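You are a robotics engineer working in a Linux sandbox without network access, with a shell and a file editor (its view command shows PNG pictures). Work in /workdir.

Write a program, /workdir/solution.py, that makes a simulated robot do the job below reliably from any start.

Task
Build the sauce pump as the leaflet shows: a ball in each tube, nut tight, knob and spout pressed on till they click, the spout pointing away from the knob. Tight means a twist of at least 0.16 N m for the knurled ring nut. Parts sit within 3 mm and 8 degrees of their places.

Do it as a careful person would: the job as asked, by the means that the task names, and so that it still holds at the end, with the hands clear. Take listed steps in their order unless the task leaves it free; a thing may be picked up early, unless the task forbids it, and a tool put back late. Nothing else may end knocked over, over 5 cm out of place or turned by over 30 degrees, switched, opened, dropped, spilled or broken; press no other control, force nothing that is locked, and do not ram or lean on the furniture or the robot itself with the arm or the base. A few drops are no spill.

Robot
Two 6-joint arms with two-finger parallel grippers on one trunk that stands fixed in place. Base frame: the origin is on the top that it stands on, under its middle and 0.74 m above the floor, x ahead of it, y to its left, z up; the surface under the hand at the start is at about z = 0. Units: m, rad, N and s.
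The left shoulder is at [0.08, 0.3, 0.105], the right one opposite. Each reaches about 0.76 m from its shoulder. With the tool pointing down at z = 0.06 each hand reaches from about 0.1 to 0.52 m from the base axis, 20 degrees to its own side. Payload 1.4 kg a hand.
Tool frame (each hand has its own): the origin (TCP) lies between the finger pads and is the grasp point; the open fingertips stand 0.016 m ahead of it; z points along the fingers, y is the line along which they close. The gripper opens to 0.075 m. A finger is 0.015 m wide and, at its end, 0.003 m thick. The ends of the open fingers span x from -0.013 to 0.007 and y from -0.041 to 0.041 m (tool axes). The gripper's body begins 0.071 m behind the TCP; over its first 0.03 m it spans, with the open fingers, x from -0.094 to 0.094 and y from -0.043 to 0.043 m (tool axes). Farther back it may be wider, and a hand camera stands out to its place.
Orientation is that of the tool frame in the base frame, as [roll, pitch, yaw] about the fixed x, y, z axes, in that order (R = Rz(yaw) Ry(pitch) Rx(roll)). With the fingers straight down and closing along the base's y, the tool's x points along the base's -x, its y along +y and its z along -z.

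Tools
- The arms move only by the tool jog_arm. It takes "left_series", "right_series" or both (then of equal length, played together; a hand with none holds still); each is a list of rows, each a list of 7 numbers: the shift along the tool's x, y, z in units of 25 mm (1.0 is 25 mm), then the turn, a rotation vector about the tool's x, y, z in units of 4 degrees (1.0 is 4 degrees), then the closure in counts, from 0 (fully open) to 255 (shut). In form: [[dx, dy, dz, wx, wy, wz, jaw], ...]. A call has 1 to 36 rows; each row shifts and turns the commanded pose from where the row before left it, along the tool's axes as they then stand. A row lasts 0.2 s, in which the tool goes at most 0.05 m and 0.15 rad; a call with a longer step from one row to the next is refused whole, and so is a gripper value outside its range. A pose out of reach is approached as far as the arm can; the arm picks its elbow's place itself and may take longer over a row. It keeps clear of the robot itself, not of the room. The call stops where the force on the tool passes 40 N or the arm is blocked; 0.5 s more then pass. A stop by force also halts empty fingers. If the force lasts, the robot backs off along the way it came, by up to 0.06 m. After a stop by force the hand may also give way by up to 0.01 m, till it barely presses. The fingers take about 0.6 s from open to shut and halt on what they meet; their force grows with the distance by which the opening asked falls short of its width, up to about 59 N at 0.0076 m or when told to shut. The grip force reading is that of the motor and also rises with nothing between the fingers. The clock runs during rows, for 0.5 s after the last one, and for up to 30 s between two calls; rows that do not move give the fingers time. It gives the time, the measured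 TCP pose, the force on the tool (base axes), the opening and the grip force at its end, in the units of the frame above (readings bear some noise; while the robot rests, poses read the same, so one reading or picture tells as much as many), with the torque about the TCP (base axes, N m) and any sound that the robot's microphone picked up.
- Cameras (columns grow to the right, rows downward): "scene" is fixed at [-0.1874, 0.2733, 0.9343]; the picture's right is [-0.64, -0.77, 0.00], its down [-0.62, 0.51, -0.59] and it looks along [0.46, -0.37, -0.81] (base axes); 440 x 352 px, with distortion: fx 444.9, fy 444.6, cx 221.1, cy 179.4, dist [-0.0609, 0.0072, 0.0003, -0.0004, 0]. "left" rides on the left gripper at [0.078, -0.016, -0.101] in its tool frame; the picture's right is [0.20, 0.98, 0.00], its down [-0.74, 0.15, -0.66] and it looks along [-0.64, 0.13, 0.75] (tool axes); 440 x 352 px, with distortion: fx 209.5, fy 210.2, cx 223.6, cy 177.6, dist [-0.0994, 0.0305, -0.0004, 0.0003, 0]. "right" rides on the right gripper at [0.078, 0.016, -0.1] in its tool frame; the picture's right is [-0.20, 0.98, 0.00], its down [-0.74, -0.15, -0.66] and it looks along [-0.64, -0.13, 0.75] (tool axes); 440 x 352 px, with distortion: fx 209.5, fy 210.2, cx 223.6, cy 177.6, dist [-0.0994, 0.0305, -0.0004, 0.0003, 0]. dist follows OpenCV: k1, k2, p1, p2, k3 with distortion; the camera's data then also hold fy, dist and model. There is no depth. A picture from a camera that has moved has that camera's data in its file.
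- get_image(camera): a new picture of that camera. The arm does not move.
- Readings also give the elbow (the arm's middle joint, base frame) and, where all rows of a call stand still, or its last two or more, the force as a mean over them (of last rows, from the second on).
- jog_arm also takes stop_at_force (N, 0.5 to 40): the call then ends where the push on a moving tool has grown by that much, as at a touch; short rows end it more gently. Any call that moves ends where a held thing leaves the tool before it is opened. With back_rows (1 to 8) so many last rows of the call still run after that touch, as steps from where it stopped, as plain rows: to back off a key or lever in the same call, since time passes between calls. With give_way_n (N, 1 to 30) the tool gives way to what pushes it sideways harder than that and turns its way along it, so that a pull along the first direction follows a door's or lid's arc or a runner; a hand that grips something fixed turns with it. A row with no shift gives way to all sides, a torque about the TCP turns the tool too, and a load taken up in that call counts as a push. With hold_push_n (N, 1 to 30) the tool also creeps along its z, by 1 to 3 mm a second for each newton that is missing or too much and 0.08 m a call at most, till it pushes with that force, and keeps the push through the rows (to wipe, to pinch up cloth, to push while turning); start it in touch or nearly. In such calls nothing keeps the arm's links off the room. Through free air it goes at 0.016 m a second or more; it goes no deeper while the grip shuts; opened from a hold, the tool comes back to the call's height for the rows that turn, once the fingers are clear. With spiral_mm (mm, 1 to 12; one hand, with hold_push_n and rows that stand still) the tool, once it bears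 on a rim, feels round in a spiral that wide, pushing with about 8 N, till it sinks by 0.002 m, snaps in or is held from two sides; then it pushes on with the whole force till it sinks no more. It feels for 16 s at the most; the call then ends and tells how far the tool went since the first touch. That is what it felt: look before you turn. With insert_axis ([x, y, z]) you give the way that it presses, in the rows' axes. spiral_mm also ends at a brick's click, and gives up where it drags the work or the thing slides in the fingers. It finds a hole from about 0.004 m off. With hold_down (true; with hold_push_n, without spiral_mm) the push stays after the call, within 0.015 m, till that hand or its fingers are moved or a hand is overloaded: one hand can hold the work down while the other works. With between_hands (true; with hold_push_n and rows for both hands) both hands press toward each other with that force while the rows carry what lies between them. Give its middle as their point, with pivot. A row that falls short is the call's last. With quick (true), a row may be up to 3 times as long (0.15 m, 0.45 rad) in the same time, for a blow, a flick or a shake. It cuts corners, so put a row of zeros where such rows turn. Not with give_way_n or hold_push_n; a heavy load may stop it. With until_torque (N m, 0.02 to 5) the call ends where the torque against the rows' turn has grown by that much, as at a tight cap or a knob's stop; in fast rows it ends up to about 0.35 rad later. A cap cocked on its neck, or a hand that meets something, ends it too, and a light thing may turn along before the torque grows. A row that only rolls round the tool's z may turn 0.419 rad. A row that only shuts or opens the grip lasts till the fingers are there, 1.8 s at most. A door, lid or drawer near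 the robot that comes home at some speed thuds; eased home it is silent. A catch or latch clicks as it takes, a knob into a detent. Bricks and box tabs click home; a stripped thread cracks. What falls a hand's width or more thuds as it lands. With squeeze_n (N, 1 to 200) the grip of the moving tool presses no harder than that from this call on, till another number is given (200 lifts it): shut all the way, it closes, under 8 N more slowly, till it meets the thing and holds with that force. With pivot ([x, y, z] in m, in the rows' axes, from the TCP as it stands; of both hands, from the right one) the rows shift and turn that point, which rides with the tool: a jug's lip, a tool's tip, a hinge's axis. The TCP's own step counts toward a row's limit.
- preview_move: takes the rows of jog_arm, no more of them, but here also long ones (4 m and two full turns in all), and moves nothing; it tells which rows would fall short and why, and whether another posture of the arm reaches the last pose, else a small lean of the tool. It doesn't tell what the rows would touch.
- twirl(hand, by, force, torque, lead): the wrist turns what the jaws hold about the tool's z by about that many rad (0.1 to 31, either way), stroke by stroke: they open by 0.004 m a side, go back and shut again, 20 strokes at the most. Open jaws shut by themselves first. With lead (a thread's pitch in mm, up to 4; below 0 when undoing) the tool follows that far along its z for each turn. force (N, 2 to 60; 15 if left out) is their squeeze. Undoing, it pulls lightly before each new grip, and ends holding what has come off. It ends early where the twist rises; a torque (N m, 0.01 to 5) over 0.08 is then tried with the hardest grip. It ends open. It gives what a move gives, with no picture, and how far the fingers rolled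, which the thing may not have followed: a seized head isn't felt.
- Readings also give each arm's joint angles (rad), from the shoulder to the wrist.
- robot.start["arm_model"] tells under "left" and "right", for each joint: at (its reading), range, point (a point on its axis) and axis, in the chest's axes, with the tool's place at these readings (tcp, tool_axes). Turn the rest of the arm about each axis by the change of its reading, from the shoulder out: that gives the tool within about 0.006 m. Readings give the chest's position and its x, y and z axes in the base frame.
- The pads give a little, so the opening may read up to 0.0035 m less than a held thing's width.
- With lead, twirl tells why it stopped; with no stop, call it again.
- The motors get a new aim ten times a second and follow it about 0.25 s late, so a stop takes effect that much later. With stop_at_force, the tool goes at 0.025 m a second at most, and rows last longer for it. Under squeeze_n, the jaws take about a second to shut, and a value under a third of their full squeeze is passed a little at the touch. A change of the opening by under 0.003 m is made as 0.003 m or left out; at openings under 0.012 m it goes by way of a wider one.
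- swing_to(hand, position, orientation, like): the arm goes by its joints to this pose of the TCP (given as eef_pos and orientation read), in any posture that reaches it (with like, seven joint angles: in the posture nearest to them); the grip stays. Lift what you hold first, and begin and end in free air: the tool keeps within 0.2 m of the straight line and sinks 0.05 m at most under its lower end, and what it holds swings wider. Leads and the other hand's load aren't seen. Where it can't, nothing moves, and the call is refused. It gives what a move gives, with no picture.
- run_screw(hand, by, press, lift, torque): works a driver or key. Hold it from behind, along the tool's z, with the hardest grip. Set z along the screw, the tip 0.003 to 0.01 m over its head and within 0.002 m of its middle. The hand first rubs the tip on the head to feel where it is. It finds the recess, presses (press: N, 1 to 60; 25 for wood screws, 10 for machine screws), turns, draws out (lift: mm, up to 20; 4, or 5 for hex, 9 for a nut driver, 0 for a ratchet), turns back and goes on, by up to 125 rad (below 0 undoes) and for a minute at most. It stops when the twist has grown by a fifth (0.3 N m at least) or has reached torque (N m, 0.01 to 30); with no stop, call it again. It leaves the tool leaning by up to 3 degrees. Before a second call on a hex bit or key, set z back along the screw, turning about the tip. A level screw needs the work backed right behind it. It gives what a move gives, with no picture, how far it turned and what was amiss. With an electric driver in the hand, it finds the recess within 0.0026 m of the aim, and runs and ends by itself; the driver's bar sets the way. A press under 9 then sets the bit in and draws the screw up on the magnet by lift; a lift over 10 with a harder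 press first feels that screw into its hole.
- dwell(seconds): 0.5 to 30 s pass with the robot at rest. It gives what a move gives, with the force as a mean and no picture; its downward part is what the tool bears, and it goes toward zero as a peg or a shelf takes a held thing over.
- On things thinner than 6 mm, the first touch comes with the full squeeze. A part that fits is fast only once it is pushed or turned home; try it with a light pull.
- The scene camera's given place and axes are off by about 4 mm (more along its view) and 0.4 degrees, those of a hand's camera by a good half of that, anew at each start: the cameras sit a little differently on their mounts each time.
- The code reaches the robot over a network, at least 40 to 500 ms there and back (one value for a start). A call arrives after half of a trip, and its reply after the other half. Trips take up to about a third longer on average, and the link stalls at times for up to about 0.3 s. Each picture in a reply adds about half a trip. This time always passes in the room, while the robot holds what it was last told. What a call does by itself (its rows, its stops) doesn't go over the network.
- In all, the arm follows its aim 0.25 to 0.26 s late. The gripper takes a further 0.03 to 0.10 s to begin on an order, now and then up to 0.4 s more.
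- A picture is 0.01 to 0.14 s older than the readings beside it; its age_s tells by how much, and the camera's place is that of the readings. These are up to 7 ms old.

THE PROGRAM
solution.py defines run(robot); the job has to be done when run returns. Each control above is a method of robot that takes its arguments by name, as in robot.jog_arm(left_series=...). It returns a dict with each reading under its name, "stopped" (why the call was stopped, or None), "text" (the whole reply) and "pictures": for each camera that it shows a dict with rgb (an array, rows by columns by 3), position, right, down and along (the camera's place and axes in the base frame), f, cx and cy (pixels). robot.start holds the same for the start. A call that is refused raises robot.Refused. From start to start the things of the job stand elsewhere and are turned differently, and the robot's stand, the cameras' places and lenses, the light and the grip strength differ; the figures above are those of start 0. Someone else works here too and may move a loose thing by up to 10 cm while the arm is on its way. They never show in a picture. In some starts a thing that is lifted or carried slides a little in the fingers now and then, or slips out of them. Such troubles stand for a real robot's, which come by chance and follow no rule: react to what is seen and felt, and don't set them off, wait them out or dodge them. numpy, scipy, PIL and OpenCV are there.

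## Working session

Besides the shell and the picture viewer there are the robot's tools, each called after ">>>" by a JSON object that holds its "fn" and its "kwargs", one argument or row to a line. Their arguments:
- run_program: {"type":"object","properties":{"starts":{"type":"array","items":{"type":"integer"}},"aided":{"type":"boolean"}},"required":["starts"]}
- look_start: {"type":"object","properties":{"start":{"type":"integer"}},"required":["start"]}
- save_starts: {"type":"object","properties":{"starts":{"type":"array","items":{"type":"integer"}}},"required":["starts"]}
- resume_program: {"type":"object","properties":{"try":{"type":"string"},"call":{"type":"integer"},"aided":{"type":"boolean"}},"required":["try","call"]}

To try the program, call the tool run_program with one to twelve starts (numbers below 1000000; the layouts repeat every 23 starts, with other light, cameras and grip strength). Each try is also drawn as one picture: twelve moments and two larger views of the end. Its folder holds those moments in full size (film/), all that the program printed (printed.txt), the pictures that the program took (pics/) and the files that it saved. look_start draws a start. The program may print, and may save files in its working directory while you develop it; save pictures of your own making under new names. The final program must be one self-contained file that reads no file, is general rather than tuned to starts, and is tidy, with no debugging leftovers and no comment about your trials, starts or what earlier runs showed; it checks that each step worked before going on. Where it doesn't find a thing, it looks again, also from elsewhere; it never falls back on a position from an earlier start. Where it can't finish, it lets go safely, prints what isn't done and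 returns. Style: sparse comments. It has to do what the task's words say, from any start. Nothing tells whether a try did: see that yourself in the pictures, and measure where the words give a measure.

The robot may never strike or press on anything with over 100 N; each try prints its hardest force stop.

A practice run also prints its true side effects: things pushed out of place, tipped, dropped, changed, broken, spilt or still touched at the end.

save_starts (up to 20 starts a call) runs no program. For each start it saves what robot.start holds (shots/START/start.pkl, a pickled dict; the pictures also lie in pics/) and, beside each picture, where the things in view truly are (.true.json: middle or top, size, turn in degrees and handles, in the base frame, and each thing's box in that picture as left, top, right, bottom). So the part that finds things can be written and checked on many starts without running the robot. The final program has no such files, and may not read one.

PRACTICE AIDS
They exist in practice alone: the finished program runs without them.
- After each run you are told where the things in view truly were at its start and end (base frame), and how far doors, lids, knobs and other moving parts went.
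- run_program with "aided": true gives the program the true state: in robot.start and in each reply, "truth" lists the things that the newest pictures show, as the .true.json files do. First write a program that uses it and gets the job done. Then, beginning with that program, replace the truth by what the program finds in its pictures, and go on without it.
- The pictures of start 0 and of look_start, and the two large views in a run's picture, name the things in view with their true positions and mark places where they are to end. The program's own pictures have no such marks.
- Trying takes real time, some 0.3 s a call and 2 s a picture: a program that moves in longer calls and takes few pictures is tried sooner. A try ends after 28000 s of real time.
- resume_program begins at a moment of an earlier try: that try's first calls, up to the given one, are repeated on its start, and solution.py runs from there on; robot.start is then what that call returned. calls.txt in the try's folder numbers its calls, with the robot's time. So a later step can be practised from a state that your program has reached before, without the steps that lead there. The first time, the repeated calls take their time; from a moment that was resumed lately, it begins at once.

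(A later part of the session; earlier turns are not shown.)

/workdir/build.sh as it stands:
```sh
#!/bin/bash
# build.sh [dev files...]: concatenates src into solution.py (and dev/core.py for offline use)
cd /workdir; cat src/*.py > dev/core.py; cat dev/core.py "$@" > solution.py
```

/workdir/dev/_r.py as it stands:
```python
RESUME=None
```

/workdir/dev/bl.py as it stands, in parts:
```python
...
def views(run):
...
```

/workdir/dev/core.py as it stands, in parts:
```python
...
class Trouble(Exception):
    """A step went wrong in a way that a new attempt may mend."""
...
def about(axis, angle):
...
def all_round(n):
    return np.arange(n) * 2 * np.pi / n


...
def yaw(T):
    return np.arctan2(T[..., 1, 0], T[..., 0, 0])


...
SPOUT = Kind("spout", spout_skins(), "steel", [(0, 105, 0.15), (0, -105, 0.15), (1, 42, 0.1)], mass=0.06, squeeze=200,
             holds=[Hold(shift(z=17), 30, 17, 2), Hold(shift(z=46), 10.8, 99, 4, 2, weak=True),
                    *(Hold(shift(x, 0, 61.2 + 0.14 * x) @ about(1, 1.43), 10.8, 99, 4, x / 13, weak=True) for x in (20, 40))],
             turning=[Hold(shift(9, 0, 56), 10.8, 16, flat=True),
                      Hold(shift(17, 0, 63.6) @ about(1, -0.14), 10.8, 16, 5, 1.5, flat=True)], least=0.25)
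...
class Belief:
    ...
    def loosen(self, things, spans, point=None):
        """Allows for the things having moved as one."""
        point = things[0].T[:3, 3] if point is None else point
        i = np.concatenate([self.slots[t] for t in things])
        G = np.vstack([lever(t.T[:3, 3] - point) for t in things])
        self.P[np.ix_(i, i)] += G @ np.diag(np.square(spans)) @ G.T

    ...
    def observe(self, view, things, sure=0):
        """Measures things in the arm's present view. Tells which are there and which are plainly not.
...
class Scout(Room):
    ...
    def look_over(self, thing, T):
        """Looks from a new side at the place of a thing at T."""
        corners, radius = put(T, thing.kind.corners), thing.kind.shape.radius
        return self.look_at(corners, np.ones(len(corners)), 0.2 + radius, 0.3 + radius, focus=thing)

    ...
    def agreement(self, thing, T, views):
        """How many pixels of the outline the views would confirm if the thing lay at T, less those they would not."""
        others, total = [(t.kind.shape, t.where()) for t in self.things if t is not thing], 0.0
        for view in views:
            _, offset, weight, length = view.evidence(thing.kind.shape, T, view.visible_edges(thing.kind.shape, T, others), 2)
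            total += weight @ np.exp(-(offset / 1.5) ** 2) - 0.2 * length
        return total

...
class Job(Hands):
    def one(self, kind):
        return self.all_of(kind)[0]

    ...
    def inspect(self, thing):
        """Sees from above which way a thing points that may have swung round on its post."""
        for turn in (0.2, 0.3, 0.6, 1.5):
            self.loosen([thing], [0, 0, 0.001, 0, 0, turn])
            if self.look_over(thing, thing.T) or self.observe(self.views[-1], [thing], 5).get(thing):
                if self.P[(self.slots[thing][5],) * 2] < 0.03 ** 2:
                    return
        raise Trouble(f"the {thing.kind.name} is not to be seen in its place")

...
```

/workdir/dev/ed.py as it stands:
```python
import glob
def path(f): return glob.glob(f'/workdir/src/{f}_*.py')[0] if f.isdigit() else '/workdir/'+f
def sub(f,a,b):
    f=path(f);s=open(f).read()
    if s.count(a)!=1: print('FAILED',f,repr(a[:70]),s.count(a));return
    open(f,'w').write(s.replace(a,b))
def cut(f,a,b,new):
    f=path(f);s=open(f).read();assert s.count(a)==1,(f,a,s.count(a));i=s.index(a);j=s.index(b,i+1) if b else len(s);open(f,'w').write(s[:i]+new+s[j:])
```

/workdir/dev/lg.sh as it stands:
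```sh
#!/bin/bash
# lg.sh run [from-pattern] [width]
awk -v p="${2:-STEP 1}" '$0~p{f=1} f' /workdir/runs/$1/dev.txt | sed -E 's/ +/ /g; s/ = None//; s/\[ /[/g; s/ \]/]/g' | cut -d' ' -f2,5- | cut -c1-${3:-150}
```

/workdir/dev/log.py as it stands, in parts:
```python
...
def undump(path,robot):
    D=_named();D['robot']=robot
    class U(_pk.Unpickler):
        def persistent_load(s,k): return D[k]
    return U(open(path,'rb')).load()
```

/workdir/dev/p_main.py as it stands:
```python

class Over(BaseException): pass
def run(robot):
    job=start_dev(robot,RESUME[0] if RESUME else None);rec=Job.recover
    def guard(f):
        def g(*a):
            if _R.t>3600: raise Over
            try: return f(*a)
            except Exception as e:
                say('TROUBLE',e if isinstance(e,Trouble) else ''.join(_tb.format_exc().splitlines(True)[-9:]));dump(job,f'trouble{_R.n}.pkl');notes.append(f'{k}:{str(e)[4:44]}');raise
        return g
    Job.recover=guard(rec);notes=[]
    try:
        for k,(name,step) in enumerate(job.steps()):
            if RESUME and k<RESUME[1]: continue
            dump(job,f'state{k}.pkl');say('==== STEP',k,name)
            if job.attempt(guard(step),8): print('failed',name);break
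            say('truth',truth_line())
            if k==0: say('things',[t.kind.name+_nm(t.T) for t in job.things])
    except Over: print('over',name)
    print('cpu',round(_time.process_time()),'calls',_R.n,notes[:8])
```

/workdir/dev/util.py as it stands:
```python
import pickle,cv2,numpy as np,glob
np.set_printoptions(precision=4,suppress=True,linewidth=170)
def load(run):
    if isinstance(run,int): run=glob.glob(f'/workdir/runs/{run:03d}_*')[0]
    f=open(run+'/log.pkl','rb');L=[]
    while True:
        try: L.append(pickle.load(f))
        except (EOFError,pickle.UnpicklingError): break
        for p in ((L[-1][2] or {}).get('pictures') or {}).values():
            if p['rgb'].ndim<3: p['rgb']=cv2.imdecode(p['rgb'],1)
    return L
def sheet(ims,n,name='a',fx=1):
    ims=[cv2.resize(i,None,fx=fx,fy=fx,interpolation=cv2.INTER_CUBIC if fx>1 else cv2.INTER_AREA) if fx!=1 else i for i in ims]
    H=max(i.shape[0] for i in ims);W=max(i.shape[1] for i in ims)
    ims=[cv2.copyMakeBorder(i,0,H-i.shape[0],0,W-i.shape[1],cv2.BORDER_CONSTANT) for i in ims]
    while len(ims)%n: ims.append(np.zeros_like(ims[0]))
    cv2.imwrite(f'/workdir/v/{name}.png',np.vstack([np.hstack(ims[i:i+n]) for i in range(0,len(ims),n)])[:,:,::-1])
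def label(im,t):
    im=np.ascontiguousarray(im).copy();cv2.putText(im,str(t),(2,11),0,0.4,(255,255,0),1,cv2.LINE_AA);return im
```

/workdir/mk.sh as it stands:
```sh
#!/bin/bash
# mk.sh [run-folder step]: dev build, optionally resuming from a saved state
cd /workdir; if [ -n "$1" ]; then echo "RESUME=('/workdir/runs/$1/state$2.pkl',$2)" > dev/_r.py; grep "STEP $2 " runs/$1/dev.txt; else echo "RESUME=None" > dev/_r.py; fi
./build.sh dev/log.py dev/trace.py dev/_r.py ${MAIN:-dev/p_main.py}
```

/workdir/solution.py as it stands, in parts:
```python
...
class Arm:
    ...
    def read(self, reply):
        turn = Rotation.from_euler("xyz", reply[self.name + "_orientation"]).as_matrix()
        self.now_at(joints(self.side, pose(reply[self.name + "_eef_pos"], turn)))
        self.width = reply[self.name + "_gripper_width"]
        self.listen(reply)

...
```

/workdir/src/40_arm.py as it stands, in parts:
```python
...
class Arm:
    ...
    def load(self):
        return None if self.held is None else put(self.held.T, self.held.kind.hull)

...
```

```bash
cd /workdir && cat src/80_find.py
```

```text
# ---------------------------------------------------------------- finding things

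CELLS = grid(np.arange(-0.1, 0.95, 0.02), np.arange(-0.9, 0.9, 0.02), [0])
PROP = Shape([block((-215, -96, 0), (215, 110, 5)), block((-215, 50, 255), (215, 60, 265))], step=10)
FIXTURES = [(Shape([skin], step=8), np.eye(4)) for skin in (
    lathe([(72, 0), (72, 20)]), lathe([(34, 0), (34, 300)], -20),
    *(block((20, y - 104, 0), (100, y + 104, 14)) for y in (-300, 300)),
    *(lathe([(45, 0), (45, 120)], 60, y) for y in (-300, 300)))]


def tint(view, table, colour):
    """How well each pixel has the colour, judged against the table's."""
    if colour == "steel":
        return view.matte / np.float32(255)
    if colour == "mirror":
        halos = cv2.dilate(view.glints, cv2.getStructuringElement(cv2.MORPH_ELLIPSE, (7, 7)))
        return np.clip((halos - 0.15) / 0.25, view.matte / np.float32(255), 1)
    red, light, blue = np.moveaxis(chroma(cv2.GaussianBlur(view.rgb, (0, 0), 0.8)) - table, -1, 0)

    def near(r, b):
        return np.exp(-((red - r) ** 2 + (blue - b) ** 2) / 0.009)

    if colour == "red":
        return np.clip((red - 0.5) / 0.3, 0, 1)
    return near(*TAN) if colour == "tan" else near(0.11, 0.15) * np.clip((light + 0.2) / 0.3, 0, 1)


class Clues:
    """The edges and colours of a view that no known thing explains."""

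    def __init__(self, view, kind, things, table):
        self.view, self.kind = view, kind
        taken, back = np.uint8(~view.free), inv(view.T)
        known = [(t.kind.shape, t.where()) for t in things if t.kind is not BOARD or kind is CROCK]
        for shape, T in view.others + FIXTURES + known + [(PROP, t.T) for t in things if t.kind is LEAFLET]:
            view.cover(taken, put(back @ T, shape.P), 3)
        rims = np.zeros_like(taken)
        for T in (t.T for t in things if t.kind is BOARD):
            uv = view.project(put(T, BOARD.shape.P[view.visible_edges(BOARD.shape, T, [])]))
            for spot in np.round(uv[view.sees(uv)]).astype(int).tolist():
                cv2.circle(rims, spot, 2, 1, -1)
        self.open = np.float32(taken == 0)
        self.tint = np.float32(tint(view, table, kind.colour) * self.open)
        self.field = np.float32(view.edge_field(kind.shape.layer) * (self.open * (rims == 0))[..., None])

    def spots(self, heights):
        """Points at some of these heights that lie on the edges of coloured patches."""
        weights = (size(self.field) ** 2 * cv2.dilate(self.tint, np.ones((3, 3))) ** 2).ravel().astype(float) + 1e-12
        heights = heights[:int(5 * weights.sum()) + 1]
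        pixel = RANDOM.choice(len(weights), len(heights), p=weights / weights.sum())
        rays = self.view.rays(np.c_[pixel % self.open.shape[1], pixel // self.open.shape[1]])
        far = (heights - self.view.T[2, 3]) / rays[:, 2]
        return (self.view.T[:3, 3] + rays * far[:, None])[(far > 0) & (far < 0.45 + 4 * self.kind.shape.radius)]

    def vote(self, P):
        uv = self.view.project(P)
        return pick(cv2.dilate(self.tint, np.ones((3, 3))) - 0.4 * self.open, uv)[:, 0] * self.view.sees(uv)

    def worth(self, T):
        """How much the view can tell of the kind at the poses T."""
        middle = put(inv(self.view.T) @ T, self.kind.shape.middle)
        inside = (abs(self.view.lens(middle) - [220, 125]) < [220, 125] + 200 * self.kind.shape.radius / size(middle)[:, None])
        return inside.all(1) * np.minimum((0.27 + 2 * self.kind.shape.radius) / size(middle), 1.15) ** 2

    def rate(self, T, blur, points=48):
        """Over the samples of each pose: the share that shows, and the sums of edge and of colour found."""
        kind, M = self.kind, inv(self.view.T) @ T
        directions, index = np.unique(((inv(M)[:, :3, 3] - kind.shape.middle) @ DIRECTIONS.T).argmax(1), return_inverse=True)
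        samples = np.array([kind.aspect(d)[:, :points] for d in directions])[index]
        edge, ahead, face, halo = np.moveaxis(self.view.lens(put(np.float32(M)[:, None], samples)), 1, 0)
        along = size(ahead - edge)
        along /= along.sum(1, keepdims=True) + 1e-9
        field = cv2.GaussianBlur(self.field, (0, 0), blur) * max(blur, 1.3)
        found = np.clip(-(pick(field, edge) * doubled(unit(ahead - edge))).sum(2), -0.5, 1)
        shown = pick(self.open, edge)[..., 0] * along
        smooth = cv2.GaussianBlur(self.tint - 0.5 * self.open, (0, 0), blur / 2)
        colour = (pick(smooth, face) - 0.6 * (pick(smooth, halo) + 0.5 * pick(self.open, halo))).mean((1, 2))
        return shown.sum(1), (found * along).sum(1), colour


def merit(clues, T, blur, points=48):
    total, weight = np.zeros(len(T)), np.full(len(T), 0.5)
    for clue in clues:
        worth = clue.worth(T)
        i = np.flatnonzero(worth > 0.15)
        if len(i):
            shown, edge, colour = clue.rate(T[i], blur, points)
            total[i] += worth[i] * (edge - 0.25 * shown + 0.9 * colour)
            weight[i] += worth[i] * shown
    return total / np.sqrt(weight * (weight + 2))


def distinct(T, score, keep, apart, each):
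    """The best poses, with at most so many of them in any one cell."""
    order = np.argsort(-score)[:40 * keep]
    cell = np.round(T[order, :2, 3] / apart) @ [1, 1000]
    rank = np.tril(cell[:, None] == cell).sum(1)
    return order[rank <= each][:keep]


class Scout(Room):
    """Looks for the things."""

    def __init__(self, robot):
        super().__init__(robot)
        self.views, self.table, self.rim = [], {}, None

    def on_table(self, P):
        far = np.min([size(P[..., :2] - [0.06, 0.3 * arm.side]) for arm in self.arms], 0)
        inside = (P[..., :2] @ self.rim[:, :2].T + self.rim[:, 2]).max(-1) < -0.01
        for leaflet in self.all_of(LEAFLET):
            inside &= (self.before_wall(P) > 0.175) | (abs((P - leaflet.T[:3, 3]) @ leaflet.T[:3, 0]) > 0.24)
        return inside & (far > 0.08) & (size(P[..., :2]) > 0.075) & (P[..., 0] > 0.02) & (self.before_wall(P) > 0.08)

    def note_table(self):
        """Learns the table's colour in each camera, and from that how far the table goes."""
        middle = (abs(CELLS[:, :2] - [0.3, 0]) < [0.2, 0.45]).all(1)
        seen = [(v, v.sees(v.project(CELLS)) & (size(CELLS - v.T[:3, 3]) < 0.9), chroma(pick(v.rgb, v.project(CELLS))))
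                for v in self.views]
        for arm in {v.arm for v in self.views}:
            self.table[arm] = np.median(np.vstack([c[ok & middle] for v, ok, c in seen if v.arm is arm]), 0)
        votes = sum(ok * np.where(size((c - self.table[v.arm])[:, ::2]) < 0.07, 1, -1) for v, ok, c in seen)
        top = cv2.morphologyEx(np.uint8(votes > 0).reshape(len(np.unique(CELLS[:, 0])), -1), cv2.MORPH_OPEN, np.ones((3, 3)))
        self.rim = ConvexHull(CELLS[(top.ravel() > 0) | middle, :2]).equations

    def part_from_ground(self, views):
        for board in self.all_of(BOARD):
            for view in views:
                view.part_from_ground(self.table[view.arm], board.T)

    def hunt(self, kind, views, skip, near, count, finest):
        """The likeliest poses of a kind in the views, best first, each with its merit."""
        known = [t for t in self.things if t is not skip and not t.missed_in]
        clues = [Clues(view, kind, known, self.table[view.arm]) for view in views]
        boards = [t.T for t in known if t.kind is BOARD]
        taken = cKDTree(np.vstack([TRUNK[:1, :2]] + [put(t.where(), t.kind.points)[:, :2] for t in known if t.kind is not BOARD]))
        odds = np.array([0.5] + [0.5 / (len(kind.rests) - 1)] * (len(kind.rests) - 1) if len(kind.rests) > 1 else [1])

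        def grounded(T, lift):
            near_board = sum((abs(put(inv(B), put(T, kind.shape.middle))[:, :2]) < [0.135, 0.08]).all(1) for B in boards)
            lift = np.clip(lift, 0, 0.016 * near_board * (kind.shape.radius < 0.07))
            T[:, 2, 3] += lift - put(T, kind.corners)[..., 2].min(1) * (kind is not LEAFLET) - T[:, 2, 3] * (kind is LEAFLET)
            return T, lift

        def allowed(T):
            middle = put(T, kind.shape.middle)
            for crock in (t.T for t in known if t.kind is CROCK):
                middle[(abs(put(inv(crock), middle)[:, :2]) < [0.072, 0.047]).all(1)] = 0
            for board in boards * (kind is BALL):
                middle[(size(put(inv(board), middle)[:, None, :2] * 1000 - PEGS[:, :2]) < PEGS[:, 2] + 4).any(1)] = 0
            good = self.on_table(middle) & (taken.query(middle[:, :2], distance_upper_bound=0.01)[0] > 0.0055 * kind.lathed)
            return good & (near is None or size(middle[:, :2] - near[0][:2]) < near[1])

        rest = RANDOM.choice(len(odds), count, p=odds)
        T = about(2, RANDOM.uniform(0, 2 * np.pi, count)) @ kind.rests[rest]
        T = nudge(T, RANDOM.normal(size=(count, 6)) * kind.wobble[rest, None] * [0, 0, 0, 1, 1, 0])
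        T[:, 2, 3] = -put(T, kind.corners)[..., 2].min(1)
        P = put(T, RANDOM.choice(kind.shape.P, (count, 1)))[:, 0]
        spots = np.vstack([clue.spots(P[:, 2] + 0.01 * RANDOM.integers(2, size=count) * bool(boards)) for clue in clues])
        spots = spots[self.on_table(spots) & (near is None or size(spots[:, :2] - near[0][:2]) < near[1] + kind.shape.radius)]
        votes = np.maximum(sum(clue.vote(spots) for clue in clues), 0) ** 2 if len(spots) else np.zeros(1)
        if not votes.any():
            return []
        spots, order = RANDOM.choice(spots, count, p=votes / votes.sum()), np.argsort(P[:, 2])
        i = order[np.searchsorted(P[order, 2], spots[:, 2] - RANDOM.uniform(0, 0.01, count)).clip(0, count - 1)]
        i = np.where(RANDOM.random(count) < 0.3, np.arange(count), i)
        (T, lift), rest = grounded(shift(*(spots - P[i])[:, :2].T) @ T[i], RANDOM.choice([0, 0.01], count)), rest[i]
        coarsest = float(np.clip(kind.shape.radius * 70, 1.3, 7))
        for stage, keep in enumerate((150, 80, 50, 30, 20, 5)):
            blur = coarsest * (finest / coarsest) ** (stage / 5)
            score = merit(clues, T, blur, 24 if stage == 0 else 48) - 10 * ~allowed(T)
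            best = distinct(T, score, keep, 0.03, max(keep // 6, 1))
            if keep == 5:
                return [(score[i], T[i], kind.wobble[rest[i]]) for i in best]
            i = np.r_[best, RANDOM.choice(best, 1000)]
            step = RANDOM.normal(size=(len(i), 6)) * blur * 0.0016 * RANDOM.uniform(0.3, 1, (len(i), 1))
            step[:len(best)] = 0
            step[:, 3:] /= kind.shape.radius * 0.7
            step[:, 3:5] *= kind.wobble[rest[i], None] > 0
            centre = shift(*kind.shape.middle)
            (T, lift), rest = grounded(nudge(T[i] @ centre, step) @ inv(centre), lift[i] + step[:, 2]), rest[i]

    def confirm(self, kind, T, wobble, views, skip=None, spread=0.0):
        """Fits a pose that the hunt gave. Returns the share of the outline found, its length, and the fitted pose."""
        others = [(t.kind.shape, t.where()) for t in self.things if t is not skip and not t.missed_in]
        hull = put(T, kind.hull)
        views = sorted(views, key=lambda v: -v.sees(v.project(hull)).mean() / size(hull.mean(0) - v.T[:3, 3]) ** 2)[:5]
        turn = 0.003 / kind.shape.radius
        spans = np.r_[[0.003 + spread / 4] * 3, [turn * (wobble > 0) + 0.001 + spread] * 2, turn + spread]
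        own = doubt(T, spans, hull.mean(0))
        camera = [doubt(T, np.repeat([0.0007, 0.002], 3), v.T[:3, 3]) for v in views]
        S = np.kron(np.ones((len(views),) * 2), own) + block_diag(*camera)
        x, _, _, support, length, _ = fit([(v, kind.shape, T, others) for v in views], S)
        return support @ length / (length.sum() + 1e-9), length.sum(), nudge(T, length @ x / (length.sum() + 1e-9))

    def best_guess(self, kind, views, skip=None, near=None, spread=0.0, count=8000):
        """Merit, share of the outline found, pose and wobble of the best find."""
        finds = [(0.0, 0.0, None, 0.0)]
        for score, T, wobble in self.hunt(kind, views, skip, near, count, 3 if spread else 1.2)[:3]:
            support, length, fitted = self.confirm(kind, T, wobble, views, skip, spread)
            if score > 0.02 and length > 30:
                finds.append((score, support, T if spread else fitted, wobble))
        return max(finds, key=lambda find: find[0] + find[1])

    def rest(self, thing, T, across):
        """Takes a thing to lie on the table or the board, at about T."""
        kind = thing.kind
        if size(T[:3, 3] - thing.T[:3, 3]) > 0.01:
            thing.blind_spots = []
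        if kind.lathed and kind.flips and T[2, 2] < 0:
            T = T @ about(0, np.pi) @ shift(z=-2 * kind.shape.middle[2])
        turn = 0.0 if kind.lathed else across / kind.shape.radius
        if lean(T) < 0.12:
            T = shift(T[0, 3], T[1, 3], 0.01 * (T[2, 3] > 0.005)) @ about(2, yaw(T))
            spans = resting(across, turn) if kind.shape.radius > 0.035 else [across, across, 0.001, 0.01, 0.01, 0]
            self.reset(thing, T, spans)
        else:
            self.reset(thing, T, np.repeat([across, across / kind.shape.radius], 3), put(T, kind.shape.middle))

    def look(self, arm, focus=None):
        """Takes a picture and measures all that shows in it. Tells whether the thing in focus is there."""
        view = self.photograph(arm)
        self.part_from_ground([view])
        if arm.held is not None:
            self.loosen([arm.held], [0.0003, 0.0001, 0.0003, 0.005, 0.01, 0.005], np.zeros(3))
        apart = [t for t in self.things if t is focus or t.hand is not None]
        seen = self.observe(view, [t for t in self.things if t not in apart])
        for thing in apart:
            seen.update(self.observe(view, [thing]))
        if focus is not None and focus.hand is None and focus not in self.built:
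            turn = 0.08 * (not focus.kind.lathed)
            spans = resting(0.005, turn) if lean(focus.T) < 0.12 else np.repeat([0.004, 0.08], 3)
            if self.refit(view, [focus], spans, put(focus.T, focus.kind.shape.middle)):
                seen[focus] = True
        for board in self.all_of(BOARD):
            share, length = self.share(view, [board])
            if share < BOARD.least and length > 300 and self.refit(view, [board], resting(0.004, 0.04)):
                seen[board] = True
        verdicts = {t: there for t, there in seen.items() if t.hand is None and t.kind is not LEAFLET and t not in self.built}
        share, length = self.share(view, self.pump())
        if length > 200 and any(t in seen for t in self.built):
            verdicts[self.built[0]] = share > 0.22
        for thing, there in verdicts.items():
            if there:
                thing.missed_in = None
            else:
                thing.miss(view)
        self.views = self.views[-39:] + [view]
        return seen.get(focus)

    def pump(self):
        """The crock and all that rides in it."""
        return [thing for thing in self.built if thing.hand is None]

    def coverage(self, view, cameras, cells):
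        """How well cameras like that of the view, at these poses, show the cells."""
        Q, eye = put(inv(cameras), cells), cameras[..., None, :3, 3]
        good = view.sees(view.lens(Q)) * np.minimum(0.27 / np.maximum(Q[..., 2], 0.01), 1) ** 2
        for crock in self.all_of(CROCK):
            for z in (0.03, 0.07, CROCK_TOP):
                P = put(inv(crock.T), cells + (eye - cells) * z / eye[..., 2:])
                good = good * ((abs(P[..., :2]) > [0.08, 0.055]).any(-1) | (cells[:, 2] > 0.1))
        return good * np.minimum(unit(eye - cells)[..., 2] / 0.75, 1) ** 2

    def look_at(self, cells, need, near=0.24, far=0.4, arms=None, focus=None):
        """Moves to where the cells show best, as weighted by their need, and looks."""
        options = []
        for arm in arms or [a for a in self.arms if a.usable]:
            q, cameras = self.outlooks(arm, cells[RANDOM.choice(len(cells), 300, p=need / need.sum())], near, far, 8000)
            high = np.flatnonzero(arm.frames(q)[3][:, 2, 3] > TALLEST + 0.04)[:300]
            gain = self.coverage(arm.first_view, cameras[high], cells) @ need
            gain *= 1 if arm.held is None else 0.01 / max(arm.held.kind.shape.radius, 0.02)
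            gain *= (1 if arm.parked else 1.3) / (1 + 0.4 * size((q[high] - arm.q) * SWEEP))
            order = np.argsort(-gain)
            i = self.first_clear(arm, q[high[order]], 0.02, TALLEST)
            if i is not None:
                options.append((gain[order[i]], arm, q[high[order[i]]]))
        if not options:
            raise Trouble("no camera gets a view")
        _, arm, q = max(options, key=lambda option: option[0])
        self.park(self.other(arm))
        self.travel(arm, q)
        return self.look(arm, focus)

    def look_over(self, thing, T):
        """Looks from a new side at the place of a thing at T."""
        corners, radius = put(T, thing.kind.corners), thing.kind.shape.radius
        return self.look_at(corners, np.ones(len(corners)), 0.2 + radius, 0.3 + radius, focus=thing)

    def explore(self, views, near=None, arms=None):
        """Looks at what the views have shown least of."""
        cells = CELLS[self.on_table(CELLS) & (self.before_wall(CELLS) > 0.15)]
        reach = np.min([size(cells[:, :2] - [0.06, 0.3 * a.side]) for a in arms or self.arms], 0)
        need = np.where((reach < 0.58) & (abs(cells[:, 1] + 0.12) < 0.54) & (cells[:, 0] > 0.07), 1, 0.05)
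        if near is not None:
            need = np.exp(-(size(cells[:, :2] - near[0][:2]) / near[1]) ** 2)
        for view in views:
            need = need * (1 - 0.6 * self.coverage(view, view.T, cells))
        most = np.argsort(-need)[:600]
        self.look_at(cells[most], need[most] + 1e-9, arms=arms)

    def locate(self, thing, since, near=None, tries=12):
        """Finds a loose thing in the views from the given one on, with more of them till it is sure."""
        kind, eyed = thing.kind, []
        for attempt in range(tries):
            views = self.views[self.views.index(since) if since in self.views else 0:]
            score, support, T, _ = self.best_guess(kind, views, thing, near, count=5000 if kind.lathed else 10000)
            sureness = score + support - kind.least
            looks = sum(T is not None and size(put(T, kind.shape.middle) - P) < 0.008 for P in eyed)
            if support > kind.least + 0.03 and sureness > (0.42, 0.33, 0.25)[min(looks, 2)] * (1.3 if kind is BALL else 1):
                self.rest(thing, T, 0.003)
                thing.missed_in = None
                if kind in (LID, BOARD):
                    self.turn_about(thing, views)
                return
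            with contextlib.suppress(Trouble):
                if sureness > 0.1 and looks < 3 and attempt % 4 < 3:
                    eyed.append(put(T, kind.shape.middle))
                    self.look_over(thing, T)
                else:
                    self.explore(views, near)
            if near is not None and attempt > 2:
                near = near[0], near[1] * 1.3
        raise Trouble(f"the {kind.name} is not to be found")

    def landmark(self, kind, views):
        """Finds a large thing in a single view, for which the arm need not be calibrated."""
        def amount(view):
            below = view.rays(grid(np.arange(2, ROWS, 5), np.arange(2, 440, 5))[:, ::-1])[:, 2] < -0.3
            return Clues(view, kind, self.things, self.table[view.arm]).tint[2::5, 2::5].ravel() @ below

        finds = [self.best_guess(kind, [view], spread=0.04, count=5000) for view in sorted(views, key=amount)[-7:]]
        finds = [(score * support ** 2, T) for score, support, T, _ in finds if score > 0.1 and support > 0.45]
        if finds:
            weights, T = (np.array(part) for part in zip(*finds))
            apart = size(T[:, None, :2, 3] - T[:, :2, 3]) + 0.2 * abs(np.sin(yaw(T)[:, None] - yaw(T)))
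            self.add(kind, T[(np.exp(-(apart / 0.05) ** 2) @ weights).argmax()], resting(0.025, 0.08))
        return bool(finds)

    def agreement(self, thing, T, views):
        """How many pixels of the outline the views would confirm if the thing lay at T, less those they would not."""
        others, total = [(t.kind.shape, t.where()) for t in self.things if t is not thing], 0.0
        for view in views:
            _, offset, weight, length = view.evidence(thing.kind.shape, T, view.visible_edges(thing.kind.shape, T, others), 2)
            total += weight @ np.exp(-(offset / 1.5) ** 2) - 0.2 * length
        return total

    def turn_about(self, thing, views):
        """Settles which way round a nearly symmetric thing lies. Tells whether it had to be turned."""
        turned = thing.T @ about(2, np.pi)
        wrong = self.agreement(thing, turned, views) > self.agreement(thing, thing.T, views)
        if wrong:
            thing.T = turned
        return wrong

    def look_round(self, arm):
        for heading, tilt in ((0, 0.8), (0.6, 0.8), (1.1, 0.6)):
            q = self.stance(arm, heading, tilt)
            if self.first_clear(arm, q[None], 0.02, TALLEST) is not None:
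                with contextlib.suppress(Trouble):
                    self.travel(arm, q)
                    self.views.append(self.photograph(arm))
                    if arm.first_view is None:
                        arm.first_view, arm.usable = self.views[-1], True
                        self.sight_fingers(arm.first_view)
        self.note_table()

    def survey(self):
        left, right = self.arms
        for arm in self.arms:
            self.park(arm)
        self.things, self.views = [], []
        self.unlearn()
        self.look_round(left)
        self.landmark(LEAFLET, self.views)
        self.park(left)
        self.look_round(right)
        for arm, count in ((right, 8), (left, 4)):
            for _ in range(count * arm.usable):
                with contextlib.suppress(Trouble):
                    self.explore(self.views, arms=[arm])
        self.note_table()
        self.chart()

    def chart(self):
        for kind in (BOARD, LEAFLET):
            if not self.all_of(kind) and not self.landmark(kind, self.views):
                raise Trouble(f"the {kind.name} is not to be found")
        self.calibrate(self.views)
        self.part_from_ground(self.views)
        for kind in (CROCK, KNOB, LID):
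            score, support, T, _ = self.best_guess(kind, self.views)
            if score > 0.3 and support > kind.least:
                self.rest(self.add(kind, T, resting(0)), T, 0.003)
        for _ in range(2):
            self.calibrate(self.views)
            if not any([self.turn_about(t, self.views) for t in self.things if t.kind in (BOARD, LID)]):
                break
        self.note_table()
        self.part_from_ground(self.views)
        self.things = self.things[:2]
        for kind in (CROCK, KNOB, LID, BODY, PLUNGER, NUT, COLLAR, COLLAR, SPOUT, SPRING, BALL, BALL):
            self.locate(self.add(kind, shift(z=-1), resting(0)), None)
            if kind in (LID, NUT):
                self.review(self.views)
        crock = self.all_of(CROCK)[0]
        with contextlib.suppress(Trouble):
            self.look_over(crock, crock.T)
```

```bash
cd /workdir && dev/lg.sh 033_start208 "STEP 14" 190 | tail -n +8 | head -70; cat dev/ms.py | head -30
```

```text
676 look right spout = True lid+62 nut+57 coll+41 coll+41 spou+54/1.1mm P50
676 look_over spout T[164.7 -127. 122.7]l1y99 = True
676 > swing spout 2.253
679 look left spout = True leaf+86 boar+60 croc+37 knob-10 lid+54 nut+49 coll+28 spou+52/0.9mm P46
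680 reach T[177.7 -75.6 191.3]l150y95 0.002 miss [-0. -0.2 0.9] bias [-0. 0. -1. 1. 0. -0.]
681 look left spout = True leaf+92 boar+58 croc+43 knob-14 lid+50 nut+50 coll+33 coll+33 spou+57/0.2mm P46
682 !! swing the left arm fell short
682 TROUBLE the left arm fell short
685 > inspect spout
685 > look_over spout T[165.6 -128.9 121.4]l1y98
687 look left spout boar+82 croc+55 knob+38 lid+57 nut+65 P42
687 > look_over spout T[165.6 -129. 121.4]l1y98
689 look left spout boar+60 lid+51 nut+63 coll+36 P38
689 > look_over spout T[165.6 -129.2 121.5]l1y98
691 look left spout boar+64 croc+35 knob+52 lid+48 nut+65 coll+43 P42
691 > look_over spout T[165.5 -129.2 121.5]l1y98
693 look left spout boar+64 knob+55 lid+49 nut+52 coll-41 coll+41 P41
693 !! inspect the spout is not to be seen in its place
693 TROUBLE the spout is not to be seen in its place
694 > inspect spout
694 > look_over spout T[165.5 -129.3 121.5]l1y98
696 look left spout boar+78 croc+38 knob+36 lid+56 nut+51 coll-30 coll+30 P41
696 > look_over spout T[165.4 -129.3 121.5]l1y98
698 look left spout boar+63 knob+33 lid+64 nut+60 coll+30 P46
698 > look_over spout T[165.4 -129.3 121.5]l1y98
700 look left spout boar+88 croc+32 knob+35 lid+55 plun+31 nut+58 coll+31 P41
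700 > look_over spout T[165.4 -129.3 121.5]l1y98
702 look left spout boar+64 croc+34 knob+32 lid+54 plun+39 nut+52 coll+35 P40
702 !! inspect the spout is not to be seen in its place
702 TROUBLE the spout is not to be seen in its place
703 > inspect spout
703 > look_over spout T[165.4 -129.4 121.5]l1y98
705 look left spout leaf+89 boar+58 croc+50 knob+34 lid+59 nut+48 coll+39 P48
705 > swing spout -0.900
707 look left spout = False leaf+84 boar+52 lid+57 plun+54 nut+48 coll+40 coll+40 spou-11/0.3mm P37
711 reach T[195. -160.7 192.2]l150y133 0.002 miss [-0.4 -0.6 -0.7] bias [1. 0. -8. 4. 1. -2.]
712 look left spout = False leaf+88 boar+52 lid+51 plun+62 nut+51 coll+43 coll+43 spou-10/0.2mm P36
714 > inspect spout
714 > look_over spout T[165.6 -128.9 122.4]l1y-132
716 look left spout = True leaf+94 boar+59 croc+62 knob+58 lid+60 nut+60 coll+44 coll+44 spou+67/0.7mm P59
716 look_over spout T[165.6 -128.9 122.4]l1y-132 = True
716 round_grip spout T[166.3 -128.6 123.]l0y-143 0.182 = (right . .) T[10.9 -0. 55.4]l162y-0 2 0.0
719 look right spout = True leaf+88 boar+66 croc+44 knob+43 lid+50 nut+39 spou+37/0.2mm P43
722 reach T[156.9 -134.2 178.6]l162y-143 0.002 miss [0.4 -1. -0.1] bias [1. -1. -3. 0. 3. 1.]
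723 look right spout = True leaf+89 boar+65 croc+48 lid+53 nut+30 coll+35 spou+43/0.2mm P47
724 set_jaw 0 200 w 10.1
725 swivel right 0.178
726 look right leaf+92 boar+69 croc+55 lid+60 nut+51 spou+64/1.7mm P59 held T[7.2 -0.4 55.5]l162y0
726 > press right
732 TEXT None ['heard: snap']
733 > release right 0.031
734 set_jaw 0.031 w 31.1
735 > inspect spout
735 > look_over spout T[165.3 -126.7 122.1]l1y-133
738 look left spout = True leaf+96 boar+62 croc+38 knob+63 lid+60 nut+48 coll+32 spou+57/0.6mm P54
738 look_over spout T[165.3 -126.7 122.1]l1y-133 = True
738 truth crock [0.19, -0.102] [0.0, 0.11] y50 t0 | body [0.189, -0.103] [0.008, 0.138] y-131 t0 | spring [0.21, -0.081] [0.04, 0.09] y-129 t0 | plunger [0.209, -0.08] [0.09, 0.205] y-19 t0 
738 ==== STEP 15 hands clear
741 truth crock [0.19, -0.102] [0.0, 0.11] y50 t0 | body [0.189, -0.103] [0.008, 0.138] y-131 t0 | spring [0.21, -0.081] [0.04, 0.09] y-129 t0 | plunger [0.209, -0.08] [0.09, 0.205] y-19 t0 
"""ms.py run:n run:n .. overlays from several runs"""
from sh import *
import sys,functools
a=sys.argv[1:];opt={x[1]:x[2:] for x in a if x[0]=='-'};a=[x for x in a if x[0]!='-'];ims=[];fx=float(opt.get('x',1.2))
ld=functools.cache(lambda r:(load('/workdir/runs/'+r),shots(r)))
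for x in a:
    run,n=x.split(':');n=int(n);L,S=ld(run if '_' in run else opt['p']+'_start'+run)
    while not (L[n][2] and L[n][2].get('pictures')): n-=1
    pic=list(L[n][2]['pictures'].values())[0];s=[s for s in S if s[0]==n]
    if s and 'r' not in opt:
        s=s[0 if 'f' in opt else -1];im=overlay(mkview(pic,s[1]),[(BY[k].shape,T) for k,T in s[2]],fx)
    else: im=cv2.resize(pic['rgb'],None,fx=fx,fy=fx,interpolation=cv2.INTER_CUBIC)
    ims.append(label(im,f'{run}:{n}'))
sheet(ims,int(opt.get('n',3)))
```

```bash
cd /workdir && cat src/60_belief.py
```

```text
# ---------------------------------------------------------------- what is known

def doubt(T, spans, point=None):
    """The covariance of a nudge of T, from spans along and about the axes through a point."""
    G = np.eye(6) if point is None else lever(T[:3, 3] - point)
    return G @ np.diag(np.square(spans)) @ G.T


def resting(across, turn=0.0):
    return [across, across, 0.0002, 0.002, 0.002, turn]


class Belief:
    """A Kalman filter over the errors of both arms and the poses of all things."""

    def __init__(self, robot):
        self.robot, self.things, self.built = robot, [], []
        self.arms = [Arm(robot, "left"), Arm(robot, "right")]
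        self.slots = {arm: np.arange(len(DOUBT)) + k * len(DOUBT) for k, arm in enumerate(self.arms)}
        self.P = np.diag(np.tile(DOUBT, 2) ** 2)
        for arm in self.arms:
            self.update(self.arm_slopes(arm)[0][:3], np.eye(3) / 0.005 ** 2, np.zeros(3))
        self.unlearned = self.P.copy()

    def other(self, arm):
        return self.arms[arm is self.arms[0]]

    def add(self, kind, T, spans):
        thing = Thing(kind, T)
        self.slots[thing] = np.arange(6) + len(self.P)
        self.P = np.pad(self.P, (0, 6))
        self.things.append(thing)
        self.reset(thing, T, spans)
        return thing

    def reset(self, thing, T, spans, point=None):
        i = self.slots[thing]
        thing.T, self.P[i], self.P[:, i] = T, 0, 0
        self.P[np.ix_(i, i)] = doubt(T, spans, point)

    def loosen(self, things, spans, point=None):
        """Allows for the things having moved as one."""
        point = things[0].T[:3, 3] if point is None else point
        i = np.concatenate([self.slots[t] for t in things])
        G = np.vstack([lever(t.T[:3, 3] - point) for t in things])
        self.P[np.ix_(i, i)] += G @ np.diag(np.square(spans)) @ G.T

    def snapshot(self):
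        return self.P.copy(), [arm.errors.copy() for arm in self.arms], [thing.T for thing in self.things]

    def restore(self, snapshot):
        self.P, errors, poses = snapshot
        for arm, each in zip(self.arms, errors):
            arm.errors = each
        for thing, T in zip(self.things, poses):
            thing.T = T

    def age(self, arm):
        """The errors that go with an arm's posture fade as it moves."""
        for name, far in (("drift", size(arm.travelled) / 0.8), ("slack", arm.travelled / 0.006)):
            i, keep = self.slots[arm][SLOT[name]], np.exp(-far) * np.ones(6)
            arm.errors[SLOT[name]] *= keep
            self.P[i] *= keep[:, None]
            self.P[:, i] *= keep
            self.P[i, i] += (1 - keep ** 2) * DOUBT[SLOT[name]] ** 2
        arm.travelled = np.zeros(6)

    def arm_slopes(self, arm):
        """How the state nudges an arm's tool and its camera."""
        errors = arm.errors + np.vstack([np.zeros(len(DOUBT)), np.eye(len(DOUBT)) * 1e-5])
        tool = arm.tool(errors)
        slopes = np.zeros((2, 6, len(self.P)))
        for A, T in zip(slopes, (tool, tool @ arm.eye(errors))):
            A[:, self.slots[arm]] = gap(T[0], T[1:]).T / 1e-5
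        return slopes

    def slopes(self, thing):
        A = np.zeros((6, len(self.P)))
        if thing.hand is None:
            A[:, self.slots[thing]] = np.eye(6)
            return A
        R = thing.hand.tool()[:3, :3]
        A[:, self.slots[thing]] = np.kron(np.eye(2), R)
        return A + lever(R @ thing.T[:3, 3]) @ self.arm_slopes(thing.hand)[0]

    def update(self, A, H, g):
        cross = self.P @ A.T
        gain = cross @ np.linalg.inv(np.eye(len(A)) + H @ A @ cross)
        self.P -= gain @ H @ cross.T
        self.P = (self.P + self.P.T) / 2
        x = gain @ g
        for arm in self.arms:
            arm.errors += x[self.slots[arm]]
        for thing in self.things:
            step, axis = x[self.slots[thing]], thing.T[:3, 2] * thing.kind.lathed
            thing.T = nudge(thing.T, np.r_[step[:3], step[3:] - axis * (axis @ step[3:])])

    def photograph(self, arm):
        reply = self.robot.get_image(camera=arm.name)
        picture = reply["pictures"][arm.name]
        arm.listen(reply)
        arm.now_at(joints(arm.side, seen_pose(picture) @ inv(arm.mount)))
        for each in self.arms:
            self.age(each)
        return View(picture, arm, self.other(arm).solids())

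    def unlearn(self):
        self.P = np.pad(self.unlearned, (0, len(self.P) - len(self.unlearned)))
        for arm in self.arms:
            arm.errors = np.zeros(len(DOUBT))
            if arm.usable:
                self.sight_fingers(arm.first_view)

    def sight_fingers(self, view):
        """Finds from the fingers' outlines how the camera sits on its mount."""
        arm, camera = view.arm, view.T
        pair = Shape([put(shift(y=T[1, 3] * 1000), rings) for rings, (_, T) in zip(FINGER_RINGS, view.fingers)])
        pair.sharp[:] = False
        view.T, view.free, others, view.others = arm.eye(), np.ones_like(view.free), view.others, []
        view.free[ROWS - 16:] = False
        A = np.zeros((6, len(self.P)))
        A[:, self.slots[arm][SLOT["mount"]]] = -lever(-view.T[:3, 3])
        _, H, g, support, _, _ = fit([(view, pair, np.eye(4), [])], A @ self.P @ A.T)
        if support[0] > 0.3:
            self.update(A, H[0], g[0])
        view.T, view.others = camera, others
        view.mask_fingers()

    def observe(self, view, things, sure=0):
        """Measures things in the arm's present view. Tells which are there and which are plainly not.

        If they are sure to be there, it takes the best of that many fits.
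        """
        arm, solids = view.arm, {t: (t.kind.shape, t.where()) for t in self.things}
        view.T, view.found = arm.tool() @ arm.eye(), 0.0
        things = [t for t in things if view.sees(view.project(put(t.where(), t.kind.hull))).mean() > 0.1
                  and (t.kind is not SPRING or t.hand is None or arm.parked)  # what shows through the coils misleads
                  and size(t.where()[:3, 3] - view.T[:3, 3]) < 0.25 + 12 * t.kind.shape.radius]
        if not things:
            return {}
        camera = self.arm_slopes(arm)[1]
        A = np.array([self.slopes(t) - lever(t.where()[:3, 3] - view.T[:3, 3]) @ camera for t in things])
        items = [(view, *solids[t], [solids[other] for other in solids if other is not t]) for t in things]
        fits = [fit(items, np.vstack(A) @ self.P @ np.vstack(A).T) for _ in range(max(sure, 1))]
        _, H, g, support, length, blur = max(fits, key=lambda each: (each[3] - 0.15) @ each[4])
        good = (support > [t.kind.least for t in things]) & (length > 20)
        if blur > 5 and not sure and (support * length)[good].sum() < 0.35 * length.sum() + 7 * blur:
            good[:] = False
        if good.any():
            self.update(np.vstack(A[good]), block_diag(*H[good]), g[good].ravel())
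            view.T, view.found = arm.tool() @ arm.eye(), (support ** 2 * length)[good].sum()
        verdicts = {}
        for thing, ok, share, shown in zip(things, good, support, length):
            view.shares[thing] = share, shown
            middle, radius = put(thing.where(), thing.kind.shape.middle), thing.kind.shape.radius
            far = size(middle - view.T[:3, 3])
            plain = shown > min(850 * radius / far, 300) and far < 0.28 + 2 * radius
            if thing.kind is BALL:
                plain = plain and view.glint(view.project(middle), view.f[0] * radius / far) < 0.3
            if ok or (plain and share < 0.5 * thing.kind.least):
                verdicts[thing] = bool(ok)
        return verdicts

    def share(self, view, things):
        """How much of the things' outlines the view has confirmed, and their length in pixels."""
        support, length = np.reshape([view.shares.get(thing, (0, 0)) for thing in things], (-1, 2)).T
        return support @ length / (length.sum() + 1e-9), length.sum()

    def refit(self, view, things, spans, point=None, margin=0.08, farthest=0.03):
        """Fits things anew as if they had moved as one, and keeps the outcome if it is clearly better."""
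        before, kept, first, share = self.snapshot(), (dict(view.shares), view.T), things[0].T, self.share(view, things)[0]
        point = first[:3, 3] if point is None else point
        self.loosen(things, spans, point)
        found = any(self.observe(view, things, 1 if share > 0.5 else 3).values())
        moved = size(put(things[0].T @ inv(first), point) - point)
        if found and moved < farthest and self.share(view, things)[0] > max(share + 0.08, things[0].kind.least + margin):
            return True
        self.restore(before)
        view.shares, view.T = kept
        return False

    def review(self, views):
        """Measures all things in earlier views."""
        for view in views:
            arm = view.arm
            now = arm.q, arm.way
            arm.now_at(view.q)
            arm.way = view.way
            self.age(arm)
            self.observe(view, self.things)
            arm.now_at(now[0])
            arm.way = now[1]

    def calibrate(self, views):
        """Fits the arms and the standing things anew to the views, in several orders, and keeps the best outcome."""
        outcomes, poses = [], [t.T for t in self.things]
        shown = np.array([sum(v.sees(v.project(put(t.T, t.kind.hull))).mean() for t in self.things) for v in views])
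        for attempt in range(4):
            self.unlearn()
            for thing, T in zip(self.things, poses):
                self.reset(thing, T, resting(0.02, 0.07 * (not thing.kind.lathed)))
            order = [views[i] for i in np.argsort(-shown * RANDOM.uniform(1 - 0.3 * attempt, 1, len(views)))]
            self.review(order)
            self.review([view for view in order if not view.found] + order[:4])
            outcomes.append((sum(view.found for view in views), self.snapshot()))
        self.restore(max(outcomes, key=lambda outcome: outcome[0])[1])
        self.review(views)
```

```bash
cd /workdir && cat dev/_t.py | head -40; ls runs/033_start208/*.pkl | tr '\n' ' '
```

```text
from pl import *
import pickle
def upto(n,k):
    j=setup(n)
    for name,step in j.steps()[1:k]:
        try: step()
        except (ValueError,IndexError): pass
    return j
runs/033_start208/log.pkl runs/033_start208/shots.pkl runs/033_start208/state0.pkl runs/033_start208/state1.pkl runs/033_start208/state10.pkl runs/033_start208/state11.pkl runs/033_start208/state12.pkl runs/033_start208/state13.pkl runs/033_start208/state14.pkl runs/033_start208/state15.pkl runs/033_start208/state2.pkl runs/033_start208/state3.pkl runs/033_start208/state4.pkl runs/033_start208/state5.pkl runs/033_start208/state6.pkl runs/033_start208/state7.pkl runs/033_start208/state8.pkl runs/033_start208/state9.pkl runs/033_start208/trouble593.pkl runs/033_start208/trouble672.pkl runs/033_start208/trouble682.pkl runs/033_start208/trouble693.pkl runs/033_start208/trouble702.pkl 
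```

```bash
cd /workdir && dev/py - <<'E'
from rp import *
import time
for n in (693,702):
    j=undump(f'/workdir/runs/033_start208/trouble{n}.pkl',None);t=j.one(SPOUT)
    for v in j.views:
        t0=time.time();T=t.T@about(2,all_round(120));a=np.array([j.agreement(t,x,[v]) for x in T]);i=np.argsort(-a)[:5]
        print(n,np.degrees(yaw(T[i])).round(),a[i].round(),round(time.time()-t0,1))
L=load('/workdir/runs/033_start208')
for k in (687,691,702): print([ (o['yaw']) for o in L[k][2]['truth'] if 'spout' in o['name']])
E
```

```text
693 [-139. -142. -136. -133. -130.] [116. 115.  85.  80.  70.] 0.4
693 [-142. -139. -136. -145. -133.] [115. 108.  76.  71.  69.] 0.4
702 [-142. -139. -133. -145. -130.] [109.  90.  69.  63.  59.] 0.3
702 [-142. -139. -136. -133. -148.] [109. 105.  79.  73.  67.] 0.3
[-141.0]
[-141.0]
[-141.0]
```

```bash
cd /workdir && dev/py - <<'E'
from ed import *
cut('90','        for turn in (0.2, 0.3, 0.6, 1.5):','        raise Trouble(f"the {thing.kind.name} is not to be seen in its place")','''        for turn in (0.2, 0.2, 0.3, 0.6):
            self.loosen([thing], [0, 0, 0.001, 0, 0, turn])
            if not (self.look_over(thing, thing.T) or self.observe(self.views[-1], [thing], 5).get(thing)):
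                thing.T = max(thing.T @ about(2, all_round(120)), key=lambda T: self.agreement(thing, T, self.views[-1:]))
            elif self.P[(self.slots[thing][5],) * 2] < 0.03 ** 2:
                return
''')
E
./build.sh; (timeout 1500 dev/py pl.py 16 2 0 1 3 4 5 6 7 8 9 10 > /tmp/pl_a2.txt 2>&1 &) ; timeout 1500 dev/py pl.py 18 11 12 13 14 15 17 19 20 21 22 > /tmp/pl_b2.txt 2>&1; while pgrep -f pl.py >/dev/null; do sleep 3; done
```

```text
Still running in the background as job /tmp/bash_jobs.1000/87fbba63a6be (pid 4437).
```

```bash
cat /tmp/pl_a2.txt /tmp/pl_b2.txt | sed 's/?list index out of range/?/g'
```

```text
16 bod:r15~,r30 bal:r8 bal:r8 spr:r22 plu:r30 lid:l10~,l30 nut:r30 nut:R-90r12 fir:r30 sec:? kno:r30 kno:R0r30 spo:r22~,l75 spo:P60r15,R0r18F han: 70
2 bod:l52 bal:l22 bal:? spr:l38 plu:l45 lid:Dl57[0.032 0.007 0.012][ 0.14  1.32  0.57  0.26  1.48 -1.63],Dl37[0.032 0.006 0.012][ 0.06  1.15  0.64  0.7   1.52 -1.64],l20~,l0~,l35 nut:l38 nut:R-90l30 fir:l38 sec:l38 kno:l38 kno:R-0l30 spo:l60 spo:P90l15,R-0r42F han: 65
0 bod:r22 bal:r15 bal:r15 spr:r75 plu:r30 lid:l35 nut:r30 nut:R-90r12 fir:r22 sec:r22 kno:r22 kno:R0r24 spo:r75 spo:R-10l24F han: 39
1 bod:l30 bal:r8 bal:? spr:r15 plu:r22 lid:l10~,r25 nut:l22~ nut:R-90r12 fir:r23 sec:r23 kno:r23 kno:R-0r24 spo:r60 spo:P130r30,R-0r18F han: 55
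3 bod:r22 bal:r15 bal:? spr:r22 plu:r30 lid:l30 nut:r22 nut:R-90r12 fir:r22 sec:r22 kno:r22 kno:R0r24 spo:r23 spo:P130l30,R-0l24F han: 30
4 bod:r30 bal:? bal:? spr:r15 plu:r30 lid:l0~,l35 nut:r30 nut:R-90r12 fir:r22 sec:r22 kno:r22 kno:R0r24 spo:r75 spo:R-20l30F han: 41
5 bod:r22 bal:r22 bal:r8 spr:r15 plu:r22 lid:l45 nut:r23 nut:R-90r12 fir:r30 sec:r23 kno:r23 kno:R0r24 spo:r10~,r75 spo:R-10l36F han: 53
6 bod:r30 bal:? bal:? spr:r22 plu:l30 lid:l35 nut:l30 nut:R-90r12 fir:r30 sec:r30 kno:r30 kno:R-0l30 spo:r15~,l75 spo:R-10l31F han: 43
7 bod:l38 bal:r8 bal:? spr:r22 plu:r30 lid:l10~,r25 nut:r23 nut:R-90r12 fir:r30 sec:r38 kno:r23 kno:R-0r24 spo:r7~,r60 spo:P50l30,R0r18F han: 59
8 bod:r22 bal:r15 bal:? spr:r22 plu:r30 lid:l10~,l35 nut:r22 nut:R-90r12 fir:r22 sec:r22 kno:r22 kno:R0r24 spo:r53 spo:P50r30,R0l24F han: 48
9 bod:r30 bal:r8 bal:r8 spr:r22 plu:r30 lid:l5~,r35 nut:r22 nut:R-90r12 fir:r22 sec:r22 kno:r22 kno:R0r24 spo:r38 spo:P-90r15,R-0r18F han: 65
10 bod:r30 bal:r15 bal:? spr:r22 plu:r30 lid:l35 nut:r23 nut:R-90r18 fir:r38 sec:r23 kno:r23 kno:R0r24 spo:r38 spo:P130l30,R0l24F han: 32
18 bod:l38 bal:r15 bal:? spr:r22 plu:r22 lid:r30 nut:r23 nut:R-90r12 fir:r23 sec:r23 kno:r23 kno:R-0r24 spo:r60 spo:P50l30,R-0r18F han: 32
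11 bod:r22 bal:r15 bal:? spr:r22 plu:r22 lid:l0~,l30 nut:r23 nut:R-90r12 fir:r23 sec:r23 kno:r23 kno:R-0r24 spo:r60 spo:P130r30,R-0r18P han: 42
12 bod:r22 bal:r8 bal:? spr:r15 plu:r30 lid:l45 nut:r23 nut:R-90r12 fir:r23 sec:r23 kno:r23 kno:R-0r24 spo:r22~,r60 spo:P130r30,R0r18P han: 58
13 bod:l30 bal:r8 bal:r15 spr:r22 plu:r30 lid:l0~,r25 nut:r23 nut:R-90r12 fir:r38 sec:r23 kno:r23 kno:R-0r24 spo:r60 spo:P130r30,R-0r18F han: 56
14 bod:r22 bal:r15 bal:r8 spr:r30 plu:r22 lid:l5~,l35 nut:r23 nut:R-90r12 fir:r23 sec:r23 kno:r23 kno:R-0r24 spo:r75 spo:R-10l24F han: 58
15 bod:r22 bal:r8 bal:r22 spr:r22 plu:r22 lid:l10~,r25 nut:r23 nut:R-90r12 fir:r23 sec:r23 kno:r23 kno:R-0r24 spo:r53 spo:P110l30,R0r18F han: 54
17 bod:l30 bal:r8 bal:r15 spr:r22 plu:r22 lid:l5~,l35 nut:r22 nut:R-90r12 fir:r22 sec:r22 kno:r22 kno:R0r24 spo:r0~,l75 spo:R10r18F han: 68
19 bod:r22 bal:r8 bal:r15 spr:? plu:l22 lid:l30 nut:l22 nut:R-90r12 fir:r23 sec:r23 kno:r23 kno:R-0r24 spo:r26~,r7~,r60 spo:P90l15,R0l18F han: 52
20 bod:r22 bal:r22 bal:r15 spr:r22 plu:r30 lid:l5~,l30 nut:r23 nut:R-90r12 fir:r23 sec:r23 kno:r23 kno:R-0r24 spo:r0~,r7~,r60 spo:P130r30,R-0l24F han: 68
21 bod:l30 bal:r15 bal:r15 spr:? plu:? lid:l5~,r25 nut:? nut:R-90x,R-45x,!and can turn the nut fir:? sec:? kno:? kno:R0r0 spo:r22 spo:P-40r15,R-0r18F han: 36
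22 bod:r30 bal:r8 bal:r8 spr:r22 plu:r30 lid:l5~,r20 nut:r22 nut:R-90r12 fir:r22 sec:? kno:r30 kno:R0r24 spo:r37 spo:P-70r15,R-0r12F han: 47
```

```bash
cd /workdir && ./mk.sh && python3 -c "import ast;ast.parse(open('solution.py').read())" && rm -rf runs/02[0-5]_*/pics runs/01*/pics; df -h /workdir | tail -1
```

```text
/dev/vda        252G  6.3G   75G   8% /
```

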